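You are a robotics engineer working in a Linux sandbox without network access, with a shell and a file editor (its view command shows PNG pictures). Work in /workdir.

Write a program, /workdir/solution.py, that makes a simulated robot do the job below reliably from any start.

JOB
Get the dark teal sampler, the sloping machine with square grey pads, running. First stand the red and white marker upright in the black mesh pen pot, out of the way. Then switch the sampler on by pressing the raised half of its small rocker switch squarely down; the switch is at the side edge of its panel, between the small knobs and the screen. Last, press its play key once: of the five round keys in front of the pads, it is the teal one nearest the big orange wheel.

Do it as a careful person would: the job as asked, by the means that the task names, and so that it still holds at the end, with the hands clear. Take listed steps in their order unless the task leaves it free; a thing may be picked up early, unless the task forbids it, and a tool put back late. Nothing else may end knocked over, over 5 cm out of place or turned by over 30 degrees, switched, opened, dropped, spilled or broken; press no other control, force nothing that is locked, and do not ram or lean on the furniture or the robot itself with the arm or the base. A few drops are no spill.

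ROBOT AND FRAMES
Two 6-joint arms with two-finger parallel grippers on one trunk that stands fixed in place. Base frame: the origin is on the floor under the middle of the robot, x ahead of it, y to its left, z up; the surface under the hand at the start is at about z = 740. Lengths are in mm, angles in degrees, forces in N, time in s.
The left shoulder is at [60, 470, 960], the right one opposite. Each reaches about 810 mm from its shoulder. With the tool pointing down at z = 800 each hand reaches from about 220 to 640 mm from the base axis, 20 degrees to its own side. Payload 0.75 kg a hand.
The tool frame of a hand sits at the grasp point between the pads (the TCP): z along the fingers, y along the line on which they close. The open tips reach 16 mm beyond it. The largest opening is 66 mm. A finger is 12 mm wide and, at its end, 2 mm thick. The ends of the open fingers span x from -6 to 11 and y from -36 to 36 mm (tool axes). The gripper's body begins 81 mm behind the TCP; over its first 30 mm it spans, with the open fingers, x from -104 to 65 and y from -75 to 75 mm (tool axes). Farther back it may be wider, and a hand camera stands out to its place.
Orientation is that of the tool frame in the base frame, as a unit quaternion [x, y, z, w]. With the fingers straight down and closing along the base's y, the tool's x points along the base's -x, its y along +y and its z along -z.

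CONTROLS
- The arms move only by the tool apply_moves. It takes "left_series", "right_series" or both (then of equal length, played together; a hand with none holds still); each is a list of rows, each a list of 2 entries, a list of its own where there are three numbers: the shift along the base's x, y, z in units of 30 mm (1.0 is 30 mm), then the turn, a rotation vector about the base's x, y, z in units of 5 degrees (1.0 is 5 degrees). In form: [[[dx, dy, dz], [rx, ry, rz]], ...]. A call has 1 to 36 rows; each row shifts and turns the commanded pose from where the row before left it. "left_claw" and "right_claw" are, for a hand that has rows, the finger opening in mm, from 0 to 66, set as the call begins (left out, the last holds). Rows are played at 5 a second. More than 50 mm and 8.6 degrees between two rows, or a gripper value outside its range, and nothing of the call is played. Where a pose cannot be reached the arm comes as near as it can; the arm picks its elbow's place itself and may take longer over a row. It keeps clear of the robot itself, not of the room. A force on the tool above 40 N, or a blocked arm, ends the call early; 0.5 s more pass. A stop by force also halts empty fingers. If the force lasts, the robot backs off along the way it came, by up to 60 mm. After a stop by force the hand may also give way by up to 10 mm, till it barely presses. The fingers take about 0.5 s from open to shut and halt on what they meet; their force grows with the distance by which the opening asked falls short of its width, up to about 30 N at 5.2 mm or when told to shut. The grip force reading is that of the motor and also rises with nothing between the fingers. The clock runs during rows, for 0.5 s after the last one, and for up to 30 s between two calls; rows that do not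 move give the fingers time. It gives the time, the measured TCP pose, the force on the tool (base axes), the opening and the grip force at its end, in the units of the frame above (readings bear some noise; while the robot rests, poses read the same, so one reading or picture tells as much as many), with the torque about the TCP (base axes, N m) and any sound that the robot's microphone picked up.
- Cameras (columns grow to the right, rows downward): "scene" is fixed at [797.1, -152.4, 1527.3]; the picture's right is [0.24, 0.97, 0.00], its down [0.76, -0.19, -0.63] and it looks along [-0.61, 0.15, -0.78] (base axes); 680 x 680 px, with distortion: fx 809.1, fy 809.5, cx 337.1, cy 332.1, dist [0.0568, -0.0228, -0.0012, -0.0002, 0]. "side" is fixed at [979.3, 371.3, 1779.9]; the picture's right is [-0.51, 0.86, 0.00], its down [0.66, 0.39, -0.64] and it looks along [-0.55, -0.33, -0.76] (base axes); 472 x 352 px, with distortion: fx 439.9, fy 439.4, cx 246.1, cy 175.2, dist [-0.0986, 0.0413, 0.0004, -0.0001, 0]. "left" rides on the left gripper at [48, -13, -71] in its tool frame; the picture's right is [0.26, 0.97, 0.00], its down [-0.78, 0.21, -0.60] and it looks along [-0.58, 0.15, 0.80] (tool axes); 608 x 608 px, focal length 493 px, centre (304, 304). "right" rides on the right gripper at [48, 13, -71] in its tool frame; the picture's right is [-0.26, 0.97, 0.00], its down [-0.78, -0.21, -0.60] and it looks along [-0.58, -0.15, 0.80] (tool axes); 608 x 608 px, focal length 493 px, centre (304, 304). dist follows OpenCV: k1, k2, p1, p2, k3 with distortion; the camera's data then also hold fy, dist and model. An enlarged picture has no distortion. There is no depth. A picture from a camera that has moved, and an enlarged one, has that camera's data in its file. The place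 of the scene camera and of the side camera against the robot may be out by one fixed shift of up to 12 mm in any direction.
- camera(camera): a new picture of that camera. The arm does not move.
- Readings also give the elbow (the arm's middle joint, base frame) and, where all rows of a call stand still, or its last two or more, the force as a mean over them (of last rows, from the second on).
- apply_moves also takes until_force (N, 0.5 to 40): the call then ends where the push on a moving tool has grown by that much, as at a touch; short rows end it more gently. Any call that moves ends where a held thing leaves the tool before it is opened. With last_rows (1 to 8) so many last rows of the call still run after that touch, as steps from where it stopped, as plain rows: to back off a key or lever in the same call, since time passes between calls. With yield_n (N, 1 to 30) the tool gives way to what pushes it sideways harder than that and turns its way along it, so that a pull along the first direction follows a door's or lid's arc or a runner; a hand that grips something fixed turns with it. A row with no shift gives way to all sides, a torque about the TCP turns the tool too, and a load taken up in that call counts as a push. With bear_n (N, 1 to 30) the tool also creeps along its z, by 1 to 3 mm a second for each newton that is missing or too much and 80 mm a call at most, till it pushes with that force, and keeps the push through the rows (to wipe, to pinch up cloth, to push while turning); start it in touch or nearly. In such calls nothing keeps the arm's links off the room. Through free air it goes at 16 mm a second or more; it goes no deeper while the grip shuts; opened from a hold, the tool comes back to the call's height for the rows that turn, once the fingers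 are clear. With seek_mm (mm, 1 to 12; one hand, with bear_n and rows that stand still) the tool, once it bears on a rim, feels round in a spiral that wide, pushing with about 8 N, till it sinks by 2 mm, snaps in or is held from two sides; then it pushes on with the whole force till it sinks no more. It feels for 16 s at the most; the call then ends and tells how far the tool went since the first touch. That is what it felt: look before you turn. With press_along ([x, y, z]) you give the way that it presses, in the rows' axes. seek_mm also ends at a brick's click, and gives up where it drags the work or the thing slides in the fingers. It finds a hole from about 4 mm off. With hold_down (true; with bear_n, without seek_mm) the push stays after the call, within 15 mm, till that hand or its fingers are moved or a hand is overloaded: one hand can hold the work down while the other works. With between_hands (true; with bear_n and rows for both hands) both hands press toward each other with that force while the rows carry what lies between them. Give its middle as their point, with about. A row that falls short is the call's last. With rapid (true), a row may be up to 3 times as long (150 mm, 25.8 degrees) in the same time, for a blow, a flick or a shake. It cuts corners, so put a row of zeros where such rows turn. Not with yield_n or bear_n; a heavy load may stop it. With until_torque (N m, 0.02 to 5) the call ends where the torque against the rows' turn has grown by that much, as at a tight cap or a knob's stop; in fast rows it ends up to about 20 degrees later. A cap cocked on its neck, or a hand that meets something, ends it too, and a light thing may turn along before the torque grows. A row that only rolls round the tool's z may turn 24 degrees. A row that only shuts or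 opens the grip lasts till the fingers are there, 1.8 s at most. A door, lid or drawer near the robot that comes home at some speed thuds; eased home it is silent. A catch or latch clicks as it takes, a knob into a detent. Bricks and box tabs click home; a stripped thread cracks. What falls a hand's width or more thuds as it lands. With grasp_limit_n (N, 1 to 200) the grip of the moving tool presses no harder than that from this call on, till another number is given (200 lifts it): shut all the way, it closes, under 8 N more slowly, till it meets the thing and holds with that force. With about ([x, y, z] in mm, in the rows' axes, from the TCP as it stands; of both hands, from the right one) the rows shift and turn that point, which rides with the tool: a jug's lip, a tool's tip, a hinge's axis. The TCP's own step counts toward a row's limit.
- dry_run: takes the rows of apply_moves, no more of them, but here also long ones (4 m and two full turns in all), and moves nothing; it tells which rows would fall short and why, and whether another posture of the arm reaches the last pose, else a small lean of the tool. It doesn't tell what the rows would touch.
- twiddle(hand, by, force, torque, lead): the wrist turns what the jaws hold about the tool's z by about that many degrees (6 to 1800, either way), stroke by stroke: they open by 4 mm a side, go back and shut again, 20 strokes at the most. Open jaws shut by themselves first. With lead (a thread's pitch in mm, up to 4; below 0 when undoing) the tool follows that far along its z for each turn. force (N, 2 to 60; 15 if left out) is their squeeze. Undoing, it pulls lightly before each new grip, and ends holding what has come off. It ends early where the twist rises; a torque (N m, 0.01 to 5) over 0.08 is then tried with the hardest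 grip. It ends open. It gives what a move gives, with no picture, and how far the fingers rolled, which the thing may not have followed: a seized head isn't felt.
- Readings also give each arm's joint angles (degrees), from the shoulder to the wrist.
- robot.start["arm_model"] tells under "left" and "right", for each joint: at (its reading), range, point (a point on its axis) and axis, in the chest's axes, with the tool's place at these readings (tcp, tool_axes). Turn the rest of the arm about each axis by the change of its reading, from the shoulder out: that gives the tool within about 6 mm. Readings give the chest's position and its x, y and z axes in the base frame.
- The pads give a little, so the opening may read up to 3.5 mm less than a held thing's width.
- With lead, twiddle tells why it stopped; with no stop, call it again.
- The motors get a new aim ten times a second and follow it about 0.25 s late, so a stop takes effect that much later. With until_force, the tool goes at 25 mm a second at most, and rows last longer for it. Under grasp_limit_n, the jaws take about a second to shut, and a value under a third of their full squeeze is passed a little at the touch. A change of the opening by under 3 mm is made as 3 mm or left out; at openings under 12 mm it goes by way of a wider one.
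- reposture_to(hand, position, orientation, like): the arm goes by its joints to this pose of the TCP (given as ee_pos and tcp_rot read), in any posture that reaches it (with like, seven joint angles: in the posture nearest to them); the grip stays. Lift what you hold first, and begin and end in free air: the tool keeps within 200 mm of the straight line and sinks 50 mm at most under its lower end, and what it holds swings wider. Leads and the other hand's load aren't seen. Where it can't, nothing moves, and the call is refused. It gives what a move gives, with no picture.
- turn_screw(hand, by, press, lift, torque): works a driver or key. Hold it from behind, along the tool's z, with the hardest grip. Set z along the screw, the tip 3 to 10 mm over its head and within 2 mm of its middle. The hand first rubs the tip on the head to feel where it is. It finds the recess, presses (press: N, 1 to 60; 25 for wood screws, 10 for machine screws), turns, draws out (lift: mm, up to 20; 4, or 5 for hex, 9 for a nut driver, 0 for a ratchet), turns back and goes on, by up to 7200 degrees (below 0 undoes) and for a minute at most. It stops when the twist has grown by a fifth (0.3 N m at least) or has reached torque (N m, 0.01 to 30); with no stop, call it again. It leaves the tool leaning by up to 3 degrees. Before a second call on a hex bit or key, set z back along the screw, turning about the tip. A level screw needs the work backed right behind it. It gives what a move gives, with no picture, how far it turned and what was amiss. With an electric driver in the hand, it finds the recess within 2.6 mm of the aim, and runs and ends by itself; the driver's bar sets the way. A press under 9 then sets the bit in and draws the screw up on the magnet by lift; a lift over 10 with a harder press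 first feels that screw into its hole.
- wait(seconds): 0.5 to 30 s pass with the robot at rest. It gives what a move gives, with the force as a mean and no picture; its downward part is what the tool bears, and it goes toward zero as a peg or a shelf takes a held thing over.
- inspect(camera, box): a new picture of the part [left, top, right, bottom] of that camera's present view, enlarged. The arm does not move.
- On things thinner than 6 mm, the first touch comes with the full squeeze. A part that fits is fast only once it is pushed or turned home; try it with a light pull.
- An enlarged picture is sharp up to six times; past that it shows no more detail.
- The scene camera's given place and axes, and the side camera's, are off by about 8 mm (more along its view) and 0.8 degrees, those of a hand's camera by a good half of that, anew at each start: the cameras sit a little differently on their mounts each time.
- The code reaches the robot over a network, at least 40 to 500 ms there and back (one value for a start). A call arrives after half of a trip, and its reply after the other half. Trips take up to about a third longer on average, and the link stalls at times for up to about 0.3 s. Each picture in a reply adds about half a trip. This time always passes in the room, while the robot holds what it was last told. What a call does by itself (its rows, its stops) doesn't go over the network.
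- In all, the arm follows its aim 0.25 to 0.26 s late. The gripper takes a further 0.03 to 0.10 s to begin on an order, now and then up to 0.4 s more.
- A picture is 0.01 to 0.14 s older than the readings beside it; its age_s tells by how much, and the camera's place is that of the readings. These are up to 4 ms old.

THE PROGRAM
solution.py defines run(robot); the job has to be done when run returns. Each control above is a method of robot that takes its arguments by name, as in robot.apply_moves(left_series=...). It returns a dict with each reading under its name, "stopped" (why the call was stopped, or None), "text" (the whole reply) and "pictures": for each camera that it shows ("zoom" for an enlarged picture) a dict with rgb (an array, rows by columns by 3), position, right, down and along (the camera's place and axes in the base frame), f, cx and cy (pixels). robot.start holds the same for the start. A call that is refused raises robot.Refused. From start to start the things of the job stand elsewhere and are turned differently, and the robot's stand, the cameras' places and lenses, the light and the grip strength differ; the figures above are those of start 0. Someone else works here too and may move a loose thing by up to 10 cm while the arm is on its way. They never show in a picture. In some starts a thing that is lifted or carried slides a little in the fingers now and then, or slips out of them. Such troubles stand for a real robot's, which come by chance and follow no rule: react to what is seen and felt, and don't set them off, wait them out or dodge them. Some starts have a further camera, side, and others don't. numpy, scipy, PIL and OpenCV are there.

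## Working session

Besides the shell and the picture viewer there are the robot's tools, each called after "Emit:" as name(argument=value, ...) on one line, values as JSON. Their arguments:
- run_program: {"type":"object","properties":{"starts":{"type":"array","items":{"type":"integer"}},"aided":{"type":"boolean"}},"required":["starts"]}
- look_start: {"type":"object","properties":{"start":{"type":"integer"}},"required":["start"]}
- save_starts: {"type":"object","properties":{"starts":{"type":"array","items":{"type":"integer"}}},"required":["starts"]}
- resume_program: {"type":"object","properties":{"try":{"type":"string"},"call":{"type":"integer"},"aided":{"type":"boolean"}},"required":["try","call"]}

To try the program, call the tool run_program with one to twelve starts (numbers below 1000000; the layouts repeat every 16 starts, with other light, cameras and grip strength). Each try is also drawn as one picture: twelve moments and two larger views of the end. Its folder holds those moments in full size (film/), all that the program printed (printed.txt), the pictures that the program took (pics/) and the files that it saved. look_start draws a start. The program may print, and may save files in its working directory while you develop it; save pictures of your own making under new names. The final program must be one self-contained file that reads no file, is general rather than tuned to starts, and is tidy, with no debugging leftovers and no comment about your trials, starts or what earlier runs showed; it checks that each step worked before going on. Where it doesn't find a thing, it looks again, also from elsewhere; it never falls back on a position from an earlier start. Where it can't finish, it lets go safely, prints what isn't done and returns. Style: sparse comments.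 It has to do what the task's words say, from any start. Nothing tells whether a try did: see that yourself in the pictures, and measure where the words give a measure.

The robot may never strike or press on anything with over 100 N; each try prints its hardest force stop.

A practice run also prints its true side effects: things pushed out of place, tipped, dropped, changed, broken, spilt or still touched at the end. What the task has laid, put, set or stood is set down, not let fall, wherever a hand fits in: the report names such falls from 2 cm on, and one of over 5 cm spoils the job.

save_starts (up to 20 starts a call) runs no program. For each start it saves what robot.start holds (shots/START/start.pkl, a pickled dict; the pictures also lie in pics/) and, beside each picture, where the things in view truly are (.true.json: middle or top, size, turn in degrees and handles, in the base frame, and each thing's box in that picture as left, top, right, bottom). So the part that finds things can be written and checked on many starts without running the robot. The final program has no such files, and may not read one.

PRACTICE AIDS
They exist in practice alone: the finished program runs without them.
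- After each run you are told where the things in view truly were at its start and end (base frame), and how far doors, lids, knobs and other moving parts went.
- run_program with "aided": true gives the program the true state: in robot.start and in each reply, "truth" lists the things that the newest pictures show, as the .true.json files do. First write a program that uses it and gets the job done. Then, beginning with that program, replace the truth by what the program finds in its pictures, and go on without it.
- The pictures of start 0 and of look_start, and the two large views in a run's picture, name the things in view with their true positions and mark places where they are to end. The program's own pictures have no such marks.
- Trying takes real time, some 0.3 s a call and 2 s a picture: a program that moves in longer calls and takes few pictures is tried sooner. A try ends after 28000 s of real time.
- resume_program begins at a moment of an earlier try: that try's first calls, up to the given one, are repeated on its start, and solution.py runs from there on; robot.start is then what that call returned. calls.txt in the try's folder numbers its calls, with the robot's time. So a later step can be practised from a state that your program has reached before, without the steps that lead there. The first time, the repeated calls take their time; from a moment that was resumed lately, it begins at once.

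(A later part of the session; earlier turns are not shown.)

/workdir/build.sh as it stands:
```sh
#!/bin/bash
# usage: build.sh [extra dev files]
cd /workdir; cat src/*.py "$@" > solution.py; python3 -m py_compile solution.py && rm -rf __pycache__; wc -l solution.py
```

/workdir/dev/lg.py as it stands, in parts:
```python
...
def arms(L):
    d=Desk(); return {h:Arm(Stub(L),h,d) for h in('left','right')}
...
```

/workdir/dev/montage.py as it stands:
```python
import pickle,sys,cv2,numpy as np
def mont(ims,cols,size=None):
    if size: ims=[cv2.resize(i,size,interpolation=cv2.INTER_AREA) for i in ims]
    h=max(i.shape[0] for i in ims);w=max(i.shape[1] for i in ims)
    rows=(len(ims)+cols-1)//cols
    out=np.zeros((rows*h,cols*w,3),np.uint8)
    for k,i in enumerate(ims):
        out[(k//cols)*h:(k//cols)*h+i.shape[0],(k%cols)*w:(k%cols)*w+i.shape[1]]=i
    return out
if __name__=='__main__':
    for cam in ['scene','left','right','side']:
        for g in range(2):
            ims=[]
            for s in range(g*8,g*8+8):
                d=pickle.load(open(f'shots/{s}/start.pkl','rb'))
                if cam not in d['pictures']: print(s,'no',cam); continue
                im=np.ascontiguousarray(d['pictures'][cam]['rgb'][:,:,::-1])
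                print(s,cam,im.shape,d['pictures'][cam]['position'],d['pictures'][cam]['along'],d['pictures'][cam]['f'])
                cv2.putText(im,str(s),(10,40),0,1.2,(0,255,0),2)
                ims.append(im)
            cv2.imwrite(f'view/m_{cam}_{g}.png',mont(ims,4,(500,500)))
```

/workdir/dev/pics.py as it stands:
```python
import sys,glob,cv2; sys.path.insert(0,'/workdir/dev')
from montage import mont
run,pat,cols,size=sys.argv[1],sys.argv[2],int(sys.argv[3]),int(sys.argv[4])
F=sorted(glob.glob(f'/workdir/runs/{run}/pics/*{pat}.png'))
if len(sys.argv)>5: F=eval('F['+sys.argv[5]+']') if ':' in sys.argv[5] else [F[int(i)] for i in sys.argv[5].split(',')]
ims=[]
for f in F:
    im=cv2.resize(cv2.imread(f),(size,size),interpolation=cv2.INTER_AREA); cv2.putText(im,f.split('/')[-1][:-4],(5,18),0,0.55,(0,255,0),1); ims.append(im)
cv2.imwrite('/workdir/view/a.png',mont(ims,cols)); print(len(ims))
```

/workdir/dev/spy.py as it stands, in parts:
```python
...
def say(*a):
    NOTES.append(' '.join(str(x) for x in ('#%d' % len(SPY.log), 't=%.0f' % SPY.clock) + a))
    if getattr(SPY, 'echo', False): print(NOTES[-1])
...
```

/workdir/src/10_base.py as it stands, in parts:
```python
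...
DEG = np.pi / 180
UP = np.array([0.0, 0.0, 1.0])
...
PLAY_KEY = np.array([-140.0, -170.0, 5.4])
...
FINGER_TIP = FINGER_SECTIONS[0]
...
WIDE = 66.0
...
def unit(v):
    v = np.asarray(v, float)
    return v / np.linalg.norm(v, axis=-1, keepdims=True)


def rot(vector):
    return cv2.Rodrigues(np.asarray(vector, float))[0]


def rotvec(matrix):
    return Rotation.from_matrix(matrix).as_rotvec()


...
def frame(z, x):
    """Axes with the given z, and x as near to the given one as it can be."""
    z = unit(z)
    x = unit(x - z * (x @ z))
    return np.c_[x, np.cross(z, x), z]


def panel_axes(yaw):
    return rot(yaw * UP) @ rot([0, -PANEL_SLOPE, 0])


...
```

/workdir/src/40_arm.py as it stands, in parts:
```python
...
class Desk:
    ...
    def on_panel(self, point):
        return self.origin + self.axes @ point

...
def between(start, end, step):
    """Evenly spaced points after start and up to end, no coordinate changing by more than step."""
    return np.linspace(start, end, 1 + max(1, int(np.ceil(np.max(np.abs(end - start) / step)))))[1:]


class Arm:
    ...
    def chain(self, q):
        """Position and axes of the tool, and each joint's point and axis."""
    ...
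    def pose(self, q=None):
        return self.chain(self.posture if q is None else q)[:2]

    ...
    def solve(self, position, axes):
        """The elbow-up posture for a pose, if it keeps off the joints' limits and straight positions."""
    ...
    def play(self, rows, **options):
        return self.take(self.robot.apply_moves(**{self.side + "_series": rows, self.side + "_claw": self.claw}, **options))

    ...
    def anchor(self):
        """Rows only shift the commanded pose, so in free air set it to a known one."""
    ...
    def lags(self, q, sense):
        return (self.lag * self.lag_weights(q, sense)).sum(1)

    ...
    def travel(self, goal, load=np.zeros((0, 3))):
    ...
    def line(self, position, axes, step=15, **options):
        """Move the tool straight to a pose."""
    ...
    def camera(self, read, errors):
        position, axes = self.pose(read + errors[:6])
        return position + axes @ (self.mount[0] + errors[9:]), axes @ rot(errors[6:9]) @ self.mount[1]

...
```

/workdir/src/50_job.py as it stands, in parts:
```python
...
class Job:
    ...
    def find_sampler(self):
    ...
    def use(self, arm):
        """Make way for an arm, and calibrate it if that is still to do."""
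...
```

```bash
cd /workdir && for r in 017_start0 017_start9; do grep ' press ' runs/$r/notes.txt | cut -d' ' -f4- ; echo; done
```

```text
0 0 line 1.0 1+0+0 [ 0.4 -0.5  5.8] [ 0.3 -0.6 -1.9] [0.2 0.1 5.2]
0 0 line 1.0 4+4+0 [-0.2  0.6  4.7] [ 0.1 -1.  -1.8] [-0.  -0.6  6.1]
0 0 line 1.0 1+0+0 [ 0.2 -0.8  4.9] [-0.1 -1.4 -1.7] [ 0.4 -0.7  7.4]
0 0 line 4 1+0+0 [ 0.3 -0.6  4.6] [ 0.4 -0.4 -1.5] [ 0.5 -0.1  8.3]
0 0 line 4 4!+3+0 [-0.1  0.2  4.8] [ 1.6 -0.6 -1.2] [ 2.8 -0.8 15.2]
0 0 line 4 1+0+0 [ 0.1 -0.5  4.2] [ 0.3 -0.1 -1.8] [-0.5 -0.2  4.5]
0 0 sh 1.5 3+4+0 [-0.5  0.7  4.3] [-2.4  0.3 -1.7] [-0.5  0.8  4.4]
0 0 sh 1.5 3+4+0 [0.6 0.  6.8] [-3.3 -0.7 -1.7] [-0.6  0.   7.2]
0 0 sh 1.5 3+3+0 [0.3 0.1 5.6] [-3.2 -0.3 -1.8] [0.4 0.4 8. ]
0 0 sh 5 4+2+0 [0.4 0.7 5.6] [-2.8  0.1 -1.7] [-0.6  0.7  5.6]
0 0 sh 5 1+3+0 [-0.6 -1.3  4.9] [-1.8 -1.2 -1.4] [-0.2 -0.9  3.7]
0 0 sh 5 4!+1+0 [0.1 0.8 5.4] [-3.1  0.2 -1.5] [ 5.5  1.1 20.4]
0 0 line 13 4+3+0 [-0.7 -0.4  5.2] [-0.  -0.2 -1.6] [-1.   0.4 29.3]
0 0 line 13 3!+3+0 [-0.7 -0.1  4.6] [-0.1 -0.1 -1.5] [ 1.8 -0.3 40.5]
0 0 line 13 3+2+0 [-0.6  0.4  4.2] [-0.4  0.3 -1.7] [-0.2  0.2 29.8]
20 0 line 1.0 3+1+0 [-1.7 -0.6  2.9] [ 1.1 -1.  -1.5] [ 0.4 -0.4  5.3]
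20 0 line 1.0 1+0+0 [-0.9  1.2  4.1] [ 0.3  0.2 -1.1] [-0.  -0.7  6.3]
20 0 line 1.0 1+2+0 [0.5 0.1 5.2] [ 1.3 -0.  -1.2] [ 0.2 -0.   6.5]
20 0 line 4 1+0+0 [0.5 0.6 5.4] [ 0.9  0.1 -1.1] [-0.9 -0.3  5.4]
20 0 line 4 2+0+0 [-0.5 -0.5  5.6] [ 1.2 -0.7 -1.4] [ 0.  -1.4  6.7]
20 0 line 4 1+0+0 [-1.7  0.   3.5] [-0.  -0.9 -1.4] [-0.4 -0.4  5.5]
20 0 sh 1.5 1+0+0 [-0.3  0.8  3.9] [-0.8 -0.  -1.1] [0.9 0.  5.3]
20 0 sh 1.5 1+1+0 [0.9 0.1 5.2] [-1.3  0.2 -1.2] [1.  0.6 6.1]
20 0 sh 1.5 1+0+0 [1.8 0.  6.5] [-0.4 -0.2 -1.1] [-0.1  0.7  4.7]
20 0 sh 5 1+0+0 [-0.3  0.6  3.4] [-1.6  0.3 -0.9] [-0.6  0.4  5.1]
20 0 sh 5 1+0+0 [-0.3  0.2  4.8] [-2. -0. -1.] [-0.3  0.1  6.9]
20 0 sh 5 1+1+0 [ 1.2 -0.2  6. ] [-0.6 -0.6 -1.3] [ 1.6 -0.8  5.9]
20 0 line 13 1+1+0 [-0.3  0.3  4.5] [ 0.1  0.2 -1.1] [-0.1 -0.9 29. ]
20 0 line 13 1+1+0 [-0.9 -0.3  2.9] [ 1.8  1.3 -1.1] [-0.5  0.3 30.6]
20 0 line 13 2+1+0 [-0.8  0.6  4.2] [-0.5  0.4 -1.2] [-0.6  0.2 28.4]
15 1 line 1.0 1+0+0 [-0.1  0.2  5.4] [ 0.7  0.2 -1.1] [ 1.3 -0.2  7.7]
15 1 line 1.0 2+2+0 [-0.4 -0.1  4.9] [ 1.1 -0.2 -1.2] [-0.3 -0.3  6.7]
15 1 line 1.0 1+1+0 [-0.8  0.8  3.5] [ 2.6  0.1 -1.2] [1.5 0.4 6.8]
15 1 line 4 1+0+0 [1.4 0.6 6.6] [ 1.8  0.5 -1.2] [-1.  -0.4  4.9]
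15 1 line 4 1+0+0 [ 1.7 -0.4  6.6] [ 0.3 -0.3 -1. ] [-0.7  0.6  4.9]
15 1 line 4 1+0+0 [-0.   0.4  4.4] [ 1.   0.3 -1.1] [-2.2  0.5  4.8]
15 1 sh 1.5 1+0+0 [-0.4  0.2  4.4] [-2.1 -0.  -1.1] [-0.7  0.   4.7]
15 1 sh 1.5 2+0+0 [1.8 0.1 6.1] [-1.5 -0.6 -1.3] [ 1.  -0.4  6.1]
15 1 sh 1.5 1+0+0 [-0.  -0.1  4.4] [-2.5 -0.1 -1.4] [-0.5  0.4  4.5]
15 1 sh 5 1+0+0 [ 0.6 -0.1  4.7] [-0.8 -0.3 -1.2] [ 0.8 -0.6  4.4]
15 1 sh 5 2+0+0 [-1.1 -0.1  3.9] [-3.2  0.2 -1.2] [-1.1 -0.1  4.9]
15 1 sh 5 0+0+0 [-0.4 -0.4  2.8] [-0.5 -0.3  3. ] [ 0.1 -0.9  6.3]
15 1 line 13 1+0+0 [0.5 0.1 5.9] [-0.1  0.  -1.3] [ 0.2  0.9 32.2]
15 1 line 13 1+1+0 [ 0.1 -0.4  4.9] [ 0.9 -0.5 -1.1] [ 0.  -0.3 30.2]
15 1 line 13 1+0+0 [-0.4  0.   4.7] [ 0.8  0.1 -1.2] [-1.3  0.4 29.3]

0 0 line 1.0 1+0+0 [-1.8  0.5  3.5] [ 1.9 -0.6 -1.9] [ 0.9 -0.9  8.9]
0 0 line 1.0 1+4+0 [1.9 0.5 5.9] [ 2.   0.5 -2. ] [0.3 0.1 5.6]
0 0 line 1.0 4!+0+0 [ 0.5 -0.3  6.7] [-1.4  0.4 -0.7] [ 0.9 -0.5 13.6]
0 0 line 4 1+0+0 [-0.6 -0.2  4.8] [ 0.7  0.7 -2.2] [-0.7  1.   5. ]
0 0 line 4 3+0+0 [-0.  -0.4  5. ] [-1.2 -0.4 -2.2] [ 0.  -0.4  6.5]
0 0 line 4 4+1+0 [-0.6 -0.4  3.7] [ 1.7  0.1 -1.8] [-0.3 -0.6  6.4]
0 0 sh 1.5 1+4+0 [-1.3 -0.7  2.9] [-1.9 -0.5 -2. ] [-0.2 -0.8  3.5]
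0 0 sh 1.5 4+4+0 [-0.4  0.1  4.2] [-3.8 -0.1 -2.4] [-1.6 -0.1  6.6]
0 0 sh 1.5 0+0+0 [ 0.  -0.4  4.2] [-1.   0.2  2.3] [-0.4  0.   5.9]
0 0 sh 5 0+0+0 [0.4 0.2 3.3] [-0.4 -0.   2.7] [-0.4 -0.   5.8]
0 0 sh 5 3+1+0 [-0.1  0.7  6.4] [-0.9  0.7 -2. ] [0.3 0.7 2.1]
0 0 sh 5 4+1+0 [0.5 0.5 4.6] [-2.1  0.2 -2.2] [-0.3 -0.6  5.6]
0 0 line 13 2+2+0 [-0.9 -0.1  4.4] [-0.3  0.  -2. ] [-1.2 -0.5 28.3]
0 0 line 13 4+3+0 [0.4 0.5 6.2] [ 2.5  0.8 -2. ] [ 0.1 -0.  29.6]
0 0 line 13 4!+1+0 [-1.  -1.   3.8] [ 0.2 -0.8 -1.8] [ 2.7  0.4 39.9]
20 0 line 1.0 1+1+0 [1.1 0.1 6.9] [-1.3  0.  -1.6] [ 0.6 -0.6  5.8]
20 0 line 1.0 1+1+0 [-0.4  0.1  4.5] [ 0.9  0.3 -1.7] [0.3 0.6 6. ]
20 0 line 1.0 1+1+0 [-0.2  0.5  4.8] [ 0.6 -0.1 -1.7] [-0.7 -0.8  4. ]
20 0 line 4 2+0+0 [ 0.2 -0.5  5.3] [ 1.7 -0.1 -1.5] [ 0.5 -0.5  4.8]
20 0 line 4 1+1+0 [-0.1  1.   3.9] [ 0.5  0.1 -1.3] [-1.3  0.1  4.2]
20 0 line 4 1+0+0 [-0.9 -0.4  4.1] [ 2.3 -0.6 -1.5] [ 0.4 -0.5  6.1]
20 0 sh 1.5 1+1+0 [-1.1  1.3  3.9] [-1.7 -0.2 -1.4] [ 0.7 -0.5  4.6]
20 0 sh 1.5 2+3+0 [ 0.9 -0.3  5. ] [-2.1 -0.5 -1.6] [ 0.1 -0.2  5.3]
20 0 sh 1.5 2+4+0 [-0.2  0.6  5. ] [-1.1  0.  -1.4] [1.9 0.2 6.9]
20 0 sh 5 2+0+0 [ 1.3 -0.7  4.5] [-1.  -1.1 -1.4] [ 0.6 -1.   6.3]
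20 0 sh 5 0+0+0 [ 0.4 -0.1  4.4] [0.4 0.1 1.3] [3.1 0.3 6.1]
20 0 sh 5 1+0+0 [0.7 0.  5.4] [-0.7 -0.1 -1.3] [0.2 0.5 7.4]
20 0 line 13 1+2+0 [0.2 0.7 5.4] [ 1.   0.8 -1.4] [ 0.7 -0.3 29.9]
20 0 line 13 2+1+0 [ 0.2 -0.4  5.2] [ 1.7  0.5 -1.3] [ 1.9 -0.3 30.1]
20 0 line 13 1+1+0 [0.2 1.  5.5] [ 1.7 -0.  -1.6] [-0.8 -1.  29.1]
15 1 line 1.0 1+1+0 [ 1.2 -0.2  6.3] [ 1.3  0.6 -1.3] [0.3 0.3 5.6]
15 1 line 1.0 1+1+0 [0.7 0.1 4.7] [ 0.9  0.5 -1.9] [-0.1  0.2  4.7]
15 1 line 1.0 1+0+0 [1.1 0.6 4.5] [-0.   0.5 -1.3] [0.3 0.1 7.8]
15 1 line 4 1+1+0 [-0.   0.2  3.7] [ 2.7 -0.2 -1.2] [-0.3 -0.4  5.3]
15 1 line 4 2+1+0 [-1.8  0.4  5. ] [ 3.   0.7 -1.4] [3.8 0.8 8.3]
15 1 line 4 2!+0+0 [-0.9  0.4  4.2] [-0.   0.1 -1.6] [-1.4 -0.2 16.4]
15 1 sh 1.5 1+0+0 [ 0.4 -0.7  7. ] [-3.  -1.3 -1.7] [-1.1 -1.   3.5]
15 1 sh 1.5 0+0+0 [-0.8 -0.5  2.6] [0.9 0.4 5.3] [2.5 0.  8.2]
15 1 sh 1.5 2+0+0 [-0.4 -0.1  3.8] [-2.2 -0.5 -1.6] [-0.7 -0.7  7. ]
15 1 sh 5 0+0+0 [-1.4  0.2  3.5] [-0.6  0.3  4.1] [0.1 0.4 5.7]
15 1 sh 5 1+0+0 [ 0.6 -0.9  4.9] [-1.3 -0.2 -1.8] [-0.5  0.7  2.3]
15 1 sh 5 2+0+0 [0.7 0.7 5.7] [ 0.1  0.7 -1.5] [3.  0.8 6.7]
15 1 line 13 3!+1+0 [-0.2  0.1  4.8] [ 0.9  0.4 -1.4] [ 4.1  0.5 41.2]
15 1 line 13 2!+1+0 [1.  0.7 5.8] [-0.6  0.7 -1.6] [ 3.   1.4 40.9]
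15 1 line 13 1+2+0 [0.6 0.2 5.3] [-0.1 -0.2 -1.7] [ 1.5 -0.7 32. ]
```

```bash
cd /workdir && cat > dev/e2.py <<'E'


def run(robot):
    P = panel_axes(25 * DEG); n = P[:, 2]
    Z = [0, 0, 0]
    def go(tag, steps, quiet=False, **k):
        d = robot.apply_moves(right_series=[[((n * s if np.isscalar(s) else P @ s) / 30).tolist(), Z] for s in steps], **k)
        h = [l[:60] for l in d['text'].split('\n') if l.startswith(('heard', 'stopped'))]
        if h or not quiet: print(tag, d['clock'], h)
        return d
    robot.reposture_to(hand='left', position=[510, 30, 1040], orientation=[0.748, -0.455, 0.466, 0.128])
    go('up', [40])
    for k, shift in enumerate(([0, -80, 0], [50, 80, 0], Z, Z, Z, Z, [-50, -40, 0], [0, 40, 0], Z)):
        go('shift', [np.array(shift) / 3] * 3 + [-36], True)
        for i in range(20):
            if 'heard' in go('press %d' % k, [-1.5], True)['text']: break
        go('press %d' % k, [-1] * 3, True)
        go('lift %d' % k, [39 + 0.75 * (i + 1), 0.75 * (i + 1)] if k % 2 == 0 else [(39 + 1.5 * (i + 1)) / 8] * 8, True)
        robot.camera(camera='left')
E
./build.sh dev/e2.py
```

```text
816 solution.py
```

Emit:
resume_program(try="010_start0", call=40)

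```text
start 0: the program ran to its end; ended at 233 s after 115 calls; force stops 0; side effects: sampler pad1 was pressed out of turn; sampler stop was pressed out of turn; sampler rec was pressed out of turn; picture: runs/018_start0/film.png
truly, at the start (base frame, mm): marker pen middle [245.0, 64.0, 749.0], turned -83.0 degrees; pen pot top [332.0, 196.0, 744.0], turned 130.0 degrees; sampler power switch middle [568.0, 17.0, 822.0], turned to -12.0 degrees (shut -12.0, open 12.0); sampler play key middle [514.0, -196.0, 807.0], slid to -0.0 (shut 0.0, open 2.0); sampler tempo wheel middle [464.0, -50.0, 814.0], turned to 90.0 degrees (shut 0.0, open 270.0); pen pot middle [332.0, 196.0, 789.0], turned 130.0 degrees; sampler bar key middle [466.0, -96.0, 806.0], slid to -0.0 (shut 0.0, open 2.0); sampler step key middle [475.0, -116.0, 806.0], slid to -0.0 (shut 0.0, open 2.0); sampler tap key middle [485.0, -135.0, 806.0], slid to -0.0 (shut 0.0, open 2.0); sampler loop key middle [490.0, -85.0, 808.0], slid to -0.0 (shut 0.0, open 2.0); sampler song key middle [499.0, -105.0, 808.0], slid to -0.0 (shut 0.0, open 2.0); sampler undo key middle [494.0, -155.0, 806.0], slid to -0.0 (shut 0.0, open 2.0); sampler trim key middle [508.0, -125.0, 808.0], slid to -0.0 (shut 0.0, open 2.0); sampler load key middle [517.0, -144.0, 808.0], slid to -0.0 (shut 0.0, open 2.0); sampler record gain knob middle [513.0, -8.0, 823.0], turned to 135.0 degrees (shut 0.0, open 270.0); sampler volume knob middle [529.0, -42.0, 823.0], turned to 135.0 degrees (shut 0.0, open 270.0)
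truly, at the end (base frame, mm): marker pen middle [245.0, 64.0, 749.0], turned -83.0 degrees; pen pot top [332.0, 196.0, 744.0], turned 130.0 degrees; sampler power switch middle [569.0, 17.0, 823.0], turned to 12.0 degrees (shut -12.0, open 12.0); sampler play key middle [514.0, -196.0, 807.0], slid to -0.0 (shut 0.0, open 2.0); sampler stop key middle [531.0, -232.0, 807.0], slid to -0.0 (shut 0.0, open 2.0); sampler undo key middle [494.0, -155.0, 806.0], slid to -0.0 (shut 0.0, open 2.0); sampler load key middle [517.0, -144.0, 808.0], slid to -0.0 (shut 0.0, open 2.0); sampler pad one middle [559.0, -175.0, 812.0], slid to -0.0 (shut 0.0, open 2.0); sampler tap key middle [485.0, -135.0, 806.0], slid to -0.0 (shut 0.0, open 2.0); sampler pad two middle [576.0, -211.0, 812.0], slid to -0.0 (shut 0.0, open 2.0); sampler trim key middle [508.0, -125.0, 808.0], slid to -0.0 (shut 0.0, open 2.0); sampler record key middle [548.0, -268.0, 807.0], slid to -0.0 (shut 0.0, open 2.0); sampler step key middle [475.0, -115.0, 806.0], slid to -0.0 (shut 0.0, open 2.0); sampler song key middle [499.0, -105.0, 808.0], slid to -0.0 (shut 0.0, open 2.0); sampler pad three middle [593.0, -247.0, 812.0], slid to -0.0 (shut 0.0, open 2.0); sampler pad six middle [599.0, -156.0, 817.0], slid to -0.0 (shut 0.0, open 2.0)
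truly, parts that move: sampler power switch turns from -12 (shut) to 12 (open) degrees: -12 at the start, -12 to 12 on the way, 12 at the end; sampler play key slides from 0 (shut) to 2 (open) mm: -0 at the start, -0 to 2 on the way, -0 at the end; sampler tempo wheel turns from 0 (shut) to 270 (open) degrees: 90 at the start, 90 to 90 on the way, 90 at the end; sampler bar key slides from 0 (shut) to 2 (open) mm: -0 at the start, -0 to -0 on the way, -0 at the end; sampler step key slides from 0 (shut) to 2 (open) mm: -0 at the start, -0 to -0 on the way, -0 at the end; sampler tap key slides from 0 (shut) to 2 (open) mm: -0 at the start, -0 to -0 on the way, -0 at the end; sampler loop key slides from 0 (shut) to 2 (open) mm: -0 at the start, -0 to -0 on the way, -0 at the end; sampler song key slides from 0 (shut) to 2 (open) mm: -0 at the start, -0 to -0 on the way, -0 at the end
up 112.9 []
press 0 124.0 ['heard: click']
lift 0 126.7 ['heard: click']
press 1 136.5 ['heard: click']
lift 1 140.2 ['heard: click, click, click, click']
press 2 149.8 ['heard: click']
lift 2 152.3 ['heard: click, click']
press 3 162.9 ['heard: click']
lift 3 166.6 ['heard: click, click, click, click']
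press 4 175.3 ['heard: click, click, click']
press 4 176.7 ['heard: click, click, click, click']
lift 4 177.8 ['heard: click']
press 5 187.5 ['heard: click']
lift 5 191.2 ['heard: click, click, click, click']
press 6 201.9 ['heard: click']
lift 6 204.6 ['heard: click, click']
press 7 215.3 ['heard: click']
lift 7 219.1 ['heard: click, click, click, click']
press 8 229.7 ['heard: click']
lift 8 232.3 ['heard: click']
```

```bash
cd /workdir && python3 dev/pics.py 018_start0 left 3 400 -9:
```

```text
9
```

View /workdir/view/a.png

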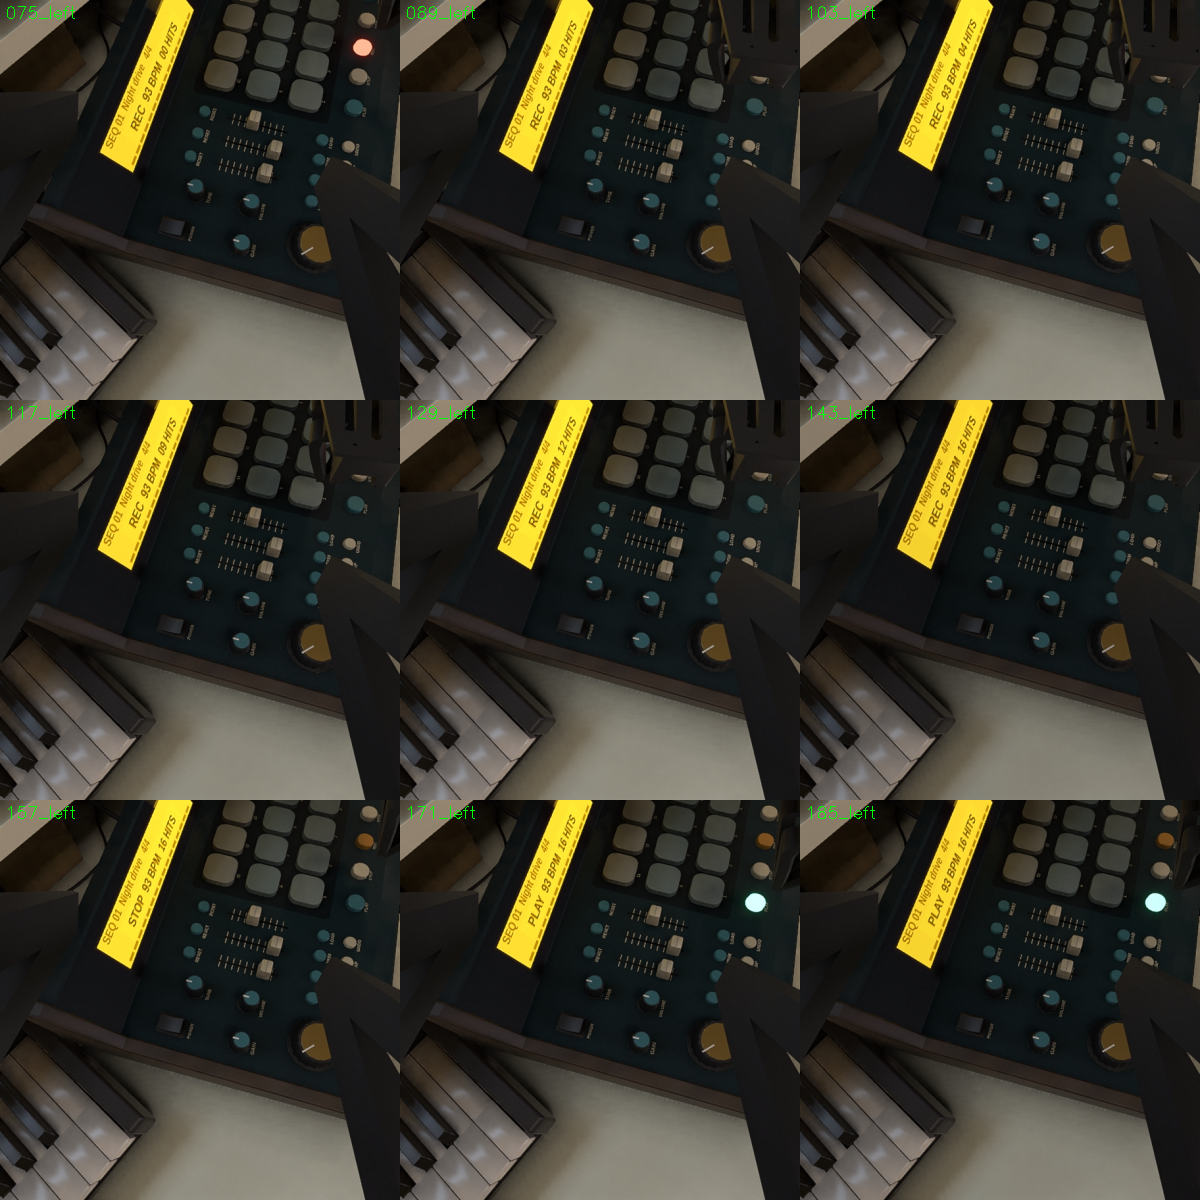

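```bash
cd /workdir && cat > dev/e3.py <<'E'


def raw(arm, aims):
    aims = [arm.aim] + list(aims)
    poses = [arm.pose(a) for a in aims]
    rows = [[((b - a) / 30).tolist(), (rotvec(B @ A.T) / (5 * DEG)).tolist()] for (a, A), (b, B) in zip(poses, poses[1:])]
    arm.clicks = 0
    st = arm.play(rows); arm.aim = aims[-1]
    if st: arm.anchored = False
    return '%d%s' % (arm.clicks, '!' if st else '')


def run(robot):
    job = Job(robot)
    job.find_sampler()
    arm = job.arms[1]
    job.use(arm)
    desk = job.desk; n = desk.axes[:, 2]; target = desk.on_panel(PLAY_KEY)
    out = unit((target - arm.shoulder) * [1, 1, 0]); E = np.eye(6)
    for tilt, lean, finger in ((20, 0, 0), (15, 12, 1), (0, 0, 0)):
        axes = frame(rot(np.cross(out, UP) * tilt * DEG) @ -n, -out) @ rot([lean * DEG, 0, 0])
        tip = FINGER_TIP.mean(0) * [1, finger, 1] + [0, finger * WIDE / 2, 0]
        tip += np.clip(-n @ axes / 0.2, -1, 1) * [4.8, 1.1 if finger else 2.2, 0]
        at = lambda h: desk.on_panel(PLAY_KEY + h * UP) - axes @ tip
        where = lambda: (arm.pose()[0] + arm.pose()[1] @ tip - target) @ desk.axes
        arm.claw = WIDE * finger
        arm.travel(arm.solve(at(50), axes))
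        for mix in (0, 0.5, 1):
            res = []
            for rep in range(6 if tilt else 4):
                upmix = 0.5 * (rep % 2)
                if not arm.anchored: arm.anchor()
                arm.line(at(22), axes); arm.line(at(11), axes)
                p, R, P, S = arm.chain(arm.posture); J = np.cross(S, p + R @ tip - P)
                a, b = np.linalg.lstsq(J[[1, 4]].T, -n, rcond=None)[0]
                sh, wr = E[1] * a, E[4] * b
                sense = np.sign(sh + wr)
                aim = arm.read + arm.lags(arm.posture, sense); aim[1] = arm.aim[1]
                arm.sense = sense
                h = where()[2]
                raw(arm, [aim + (sh + wr) * s for s in np.linspace(0, h - 3, 4)])
                p0 = where(); run = p0[2] + 5.5
                d = raw(arm, [arm.aim + (sh + mix * wr) * s for s in np.r_[between(np.zeros(1), np.array([run]), 0.7)[:, 0], run]]); p1 = where()
                back = arm.lags(arm.posture, -sense) - arm.lags(arm.posture, sense)
                start = arm.aim + back * (E[1] + E[4] * (upmix > 0))
                path = list(np.linspace(arm.aim, start, 6)[1:]) + [start - (sh + upmix * wr) * s for s in (3, 6, 9, 12, 15, 15)]
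                u = raw(arm, path); p2 = where(); arm.sense = -sense * (E[1] + E[4] * (upmix > 0))
                arm.clicks = 0; arm.line(at(35), axes)
                res.append('%s+%s%s' % (d, u, '+%d' % arm.clicks if arm.clicks else '')); say('press', tilt, finger, mix, upmix, res[-1], p0, p1, p2)
            print(tilt, finger, mix, res)
        arm.line(at(50), axes)
E
./build.sh dev/e3.py dev/spy.py
```

```text
917 solution.py
```

Emit:
run_program(starts=[0,9], aided=true)

```text
start 0: the program ran to its end; ended at 601 s after 306 calls; force stops 0; side effects: none; picture: runs/019_start0/film.png
truly, at the start (base frame, mm): marker pen middle [245.0, 64.0, 749.0], turned -83.0 degrees; pen pot top [332.0, 196.0, 744.0], turned 130.0 degrees; sampler power switch middle [568.0, 17.0, 822.0], turned to -12.0 degrees (shut -12.0, open 12.0); sampler play key middle [514.0, -196.0, 807.0], slid to -0.0 (shut 0.0, open 2.0); sampler tempo wheel middle [464.0, -50.0, 814.0], turned to 90.0 degrees (shut 0.0, open 270.0); pen pot middle [332.0, 196.0, 789.0], turned 130.0 degrees; sampler bar key middle [466.0, -96.0, 806.0], slid to -0.0 (shut 0.0, open 2.0); sampler step key middle [475.0, -116.0, 806.0], slid to -0.0 (shut 0.0, open 2.0); sampler tap key middle [485.0, -135.0, 806.0], slid to -0.0 (shut 0.0, open 2.0); sampler loop key middle [490.0, -85.0, 808.0], slid to -0.0 (shut 0.0, open 2.0); sampler song key middle [499.0, -105.0, 808.0], slid to -0.0 (shut 0.0, open 2.0); sampler undo key middle [494.0, -155.0, 806.0], slid to -0.0 (shut 0.0, open 2.0); sampler trim key middle [508.0, -125.0, 808.0], slid to -0.0 (shut 0.0, open 2.0); sampler load key middle [517.0, -144.0, 808.0], slid to -0.0 (shut 0.0, open 2.0); sampler record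 gain knob middle [513.0, -8.0, 823.0], turned to 135.0 degrees (shut 0.0, open 270.0); sampler volume knob middle [529.0, -42.0, 823.0], turned to 135.0 degrees (shut 0.0, open 270.0)
truly, at the end (base frame, mm): marker pen middle [245.0, 64.0, 749.0], turned -83.0 degrees; pen pot top [332.0, 196.0, 744.0], turned 130.0 degrees; sampler power switch middle [568.0, 17.0, 822.0], turned to -12.0 degrees (shut -12.0, open 12.0); sampler play key middle [514.0, -196.0, 807.0], slid to -0.0 (shut 0.0, open 2.0); sampler stop key middle [531.0, -232.0, 807.0], slid to -0.0 (shut 0.0, open 2.0); sampler pad one middle [559.0, -175.0, 812.0], slid to -0.0 (shut 0.0, open 2.0); sampler undo key middle [494.0, -155.0, 806.0], slid to -0.0 (shut 0.0, open 2.0); sampler load key middle [517.0, -144.0, 808.0], slid to -0.0 (shut 0.0, open 2.0); sampler pad two middle [576.0, -211.0, 812.0], slid to -0.0 (shut 0.0, open 2.0); sampler tap key middle [485.0, -135.0, 806.0], slid to -0.0 (shut 0.0, open 2.0); sampler trim key middle [508.0, -124.0, 808.0], slid to -0.0 (shut 0.0, open 2.0); sampler record key middle [548.0, -268.0, 807.0], slid to -0.0 (shut 0.0, open 2.0); sampler step key middle [475.0, -115.0, 806.0], slid to -0.0 (shut 0.0, open 2.0); sampler pad six middle [599.0, -156.0, 817.0], slid to -0.0 (shut 0.0, open 2.0); sampler song key middle [499.0, -105.0, 808.0], slid to -0.0 (shut 0.0, open 2.0); sampler pad three middle [593.0, -247.0, 812.0], slid to -0.0 (shut 0.0, open 2.0)
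truly, parts that move: sampler power switch turns from -12 (shut) to 12 (open) degrees: -12 at the start, -12 to -12 on the way, -12 at the end; sampler play key slides from 0 (shut) to 2 (open) mm: -0 at the start, -0 to 2 on the way, -0 at the end; sampler tempo wheel turns from 0 (shut) to 270 (open) degrees: 90 at the start, 90 to 90 on the way, 90 at the end; sampler bar key slides from 0 (shut) to 2 (open) mm: -0 at the start, -0 to -0 on the way, -0 at the end; sampler step key slides from 0 (shut) to 2 (open) mm: -0 at the start, -0 to -0 on the way, -0 at the end; sampler tap key slides from 0 (shut) to 2 (open) mm: -0 at the start, -0 to -0 on the way, -0 at the end; sampler loop key slides from 0 (shut) to 2 (open) mm: -0 at the start, -0 to -0 on the way, -0 at the end; sampler song key slides from 0 (shut) to 2 (open) mm: -0 at the start, -0 to -0 on the way, -0 at the end
20 0 0 ['3+1', '3+1', '2+1', '1+1', '1+0', '2+0']
20 0 0.5 ['1+0', '1+0', '1+1', '2+2', '2+1', '1+1']
20 0 1 ['2+1', '2+1', '2+1', '3+1', '2+2', '1+1']
15 1 0 ['1+0', '1+0', '1+0', '1+0', '1+0', '1+0']
15 1 0.5 ['1+0', '1+0', '1+0', '1+0', '1+0', '1+1']
15 1 1 ['1+0', '1+0', '1+0', '1+0', '1+0', '1+0']
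0 0 0 ['4+4', '4+4', '2+3', '3+4']
0 0 0.5 ['4+2', '2+1', '1+0', '4+4']
0 0 1 ['1+4', '1+0', '1+4', '1+3']
calls 307 pics 5 cpu 4

start 9: the program ran to its end; ended at 695 s after 307 calls; force stops 1, the hardest at 40 N; side effects: none; picture: runs/019_start9/film.png
truly, at the start (base frame, mm): marker pen middle [253.0, 185.0, 749.0], turned -110.0 degrees; pen pot top [368.0, 230.0, 744.0], turned -116.0 degrees; sampler power switch middle [618.0, 67.0, 822.0], turned to -12.0 degrees (shut -12.0, open 12.0); sampler play key middle [564.0, -146.0, 807.0], slid to -0.0 (shut 0.0, open 2.0); pen pot middle [368.0, 230.0, 789.0], turned -116.0 degrees; sampler bar key middle [516.0, -46.0, 806.0], slid to -0.0 (shut 0.0, open 2.0); sampler step key middle [525.0, -66.0, 806.0], slid to -0.0 (shut 0.0, open 2.0); sampler tap key middle [535.0, -85.0, 806.0], slid to -0.0 (shut 0.0, open 2.0); drinking glass middle [516.0, 286.0, 799.0], turned -90.0 degrees; sampler tempo wheel middle [514.0, 0.0, 814.0], turned to 90.0 degrees (shut 0.0, open 270.0); sampler undo key middle [544.0, -105.0, 806.0], slid to -0.0 (shut 0.0, open 2.0); sampler loop key middle [540.0, -35.0, 808.0], slid to -0.0 (shut 0.0, open 2.0); sampler song key middle [549.0, -55.0, 808.0], slid to -0.0 (shut 0.0, open 2.0); sampler trim key middle [558.0, -75.0, 808.0], slid to -0.0 (shut 0.0, open 2.0); sampler load key middle [567.0, -94.0, 808.0], slid to -0.0 (shut 0.0, open 2.0); computer mouse scroll wheel middle [392.0, 421.0, 767.0], turned to -0.0 degrees (shut 0.0, open 360.0)
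truly, at the end (base frame, mm): marker pen middle [253.0, 185.0, 749.0], turned -110.0 degrees; pen pot top [368.0, 230.0, 744.0], turned -116.0 degrees; sampler power switch middle [618.0, 67.0, 822.0], turned to -12.0 degrees (shut -12.0, open 12.0); sampler play key middle [564.0, -146.0, 807.0], slid to -0.0 (shut 0.0, open 2.0); sampler stop key middle [581.0, -182.0, 807.0], slid to -0.0 (shut 0.0, open 2.0); sampler undo key middle [544.0, -105.0, 806.0], slid to -0.0 (shut 0.0, open 2.0); sampler pad one middle [609.0, -125.0, 812.0], slid to -0.0 (shut 0.0, open 2.0); sampler load key middle [567.0, -94.0, 808.0], slid to -0.0 (shut 0.0, open 2.0); sampler pad two middle [626.0, -161.0, 812.0], slid to -0.0 (shut 0.0, open 2.0); sampler tap key middle [535.0, -85.0, 806.0], slid to -0.0 (shut 0.0, open 2.0); sampler trim key middle [558.0, -75.0, 808.0], slid to -0.0 (shut 0.0, open 2.0); sampler record key middle [598.0, -218.0, 807.0], slid to -0.0 (shut 0.0, open 2.0); sampler step key middle [525.0, -65.0, 806.0], slid to -0.0 (shut 0.0, open 2.0); sampler song key middle [549.0, -55.0, 808.0], slid to -0.0 (shut 0.0, open 2.0); sampler pad six middle [649.0, -106.0, 817.0], slid to -0.0 (shut 0.0, open 2.0); sampler decay slider middle [595.0, -52.0, 819.0], slid to 3.9 (shut 0.0, open 50.0)
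truly, parts that move: sampler power switch turns from -12 (shut) to 12 (open) degrees: -12 at the start, -12 to -12 on the way, -12 at the end; sampler play key slides from 0 (shut) to 2 (open) mm: -0 at the start, -0 to 2 on the way, -0 at the end; sampler bar key slides from 0 (shut) to 2 (open) mm: -0 at the start, -0 to -0 on the way, -0 at the end; sampler step key slides from 0 (shut) to 2 (open) mm: -0 at the start, -0 to -0 on the way, -0 at the end; sampler tap key slides from 0 (shut) to 2 (open) mm: -0 at the start, -0 to -0 on the way, -0 at the end; sampler tempo wheel turns from 0 (shut) to 270 (open) degrees: 90 at the start, 90 to 90 on the way, 90 at the end; sampler undo key slides from 0 (shut) to 2 (open) mm: -0 at the start, -0 to -0 on the way, -0 at the end; sampler loop key slides from 0 (shut) to 2 (open) mm: -0 at the start, -0 to -0 on the way, -0 at the end
20 0 0 ['2+0', '2+1', '1+1', '3+1', '1+1', '3+1']
20 0 0.5 ['1+0', '1+0', '2+1', '2+1', '1+0', '2+2']
20 0 1 ['1+0', '2+1', '2+0', '2+2', '3+1', '2+1']
15 1 0 ['1+0', '1+0', '1+0', '1+0', '1+0', '1+0']
15 1 0.5 ['1+0', '1+0', '2+0', '1+0', '1+0', '1+1']
15 1 1 ['1+0', '1+0', '1+0', '1+0', '1+0', '1+0']
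0 0 0 ['0+3', '4+1', '1+1', '4+2']
0 0 0.5 ['4!+0', '1+0', '1+2', '3+0']
0 0 1 ['1+1', '1+2', '4+2', '0+4']
calls 308 pics 5 cpu 3
```

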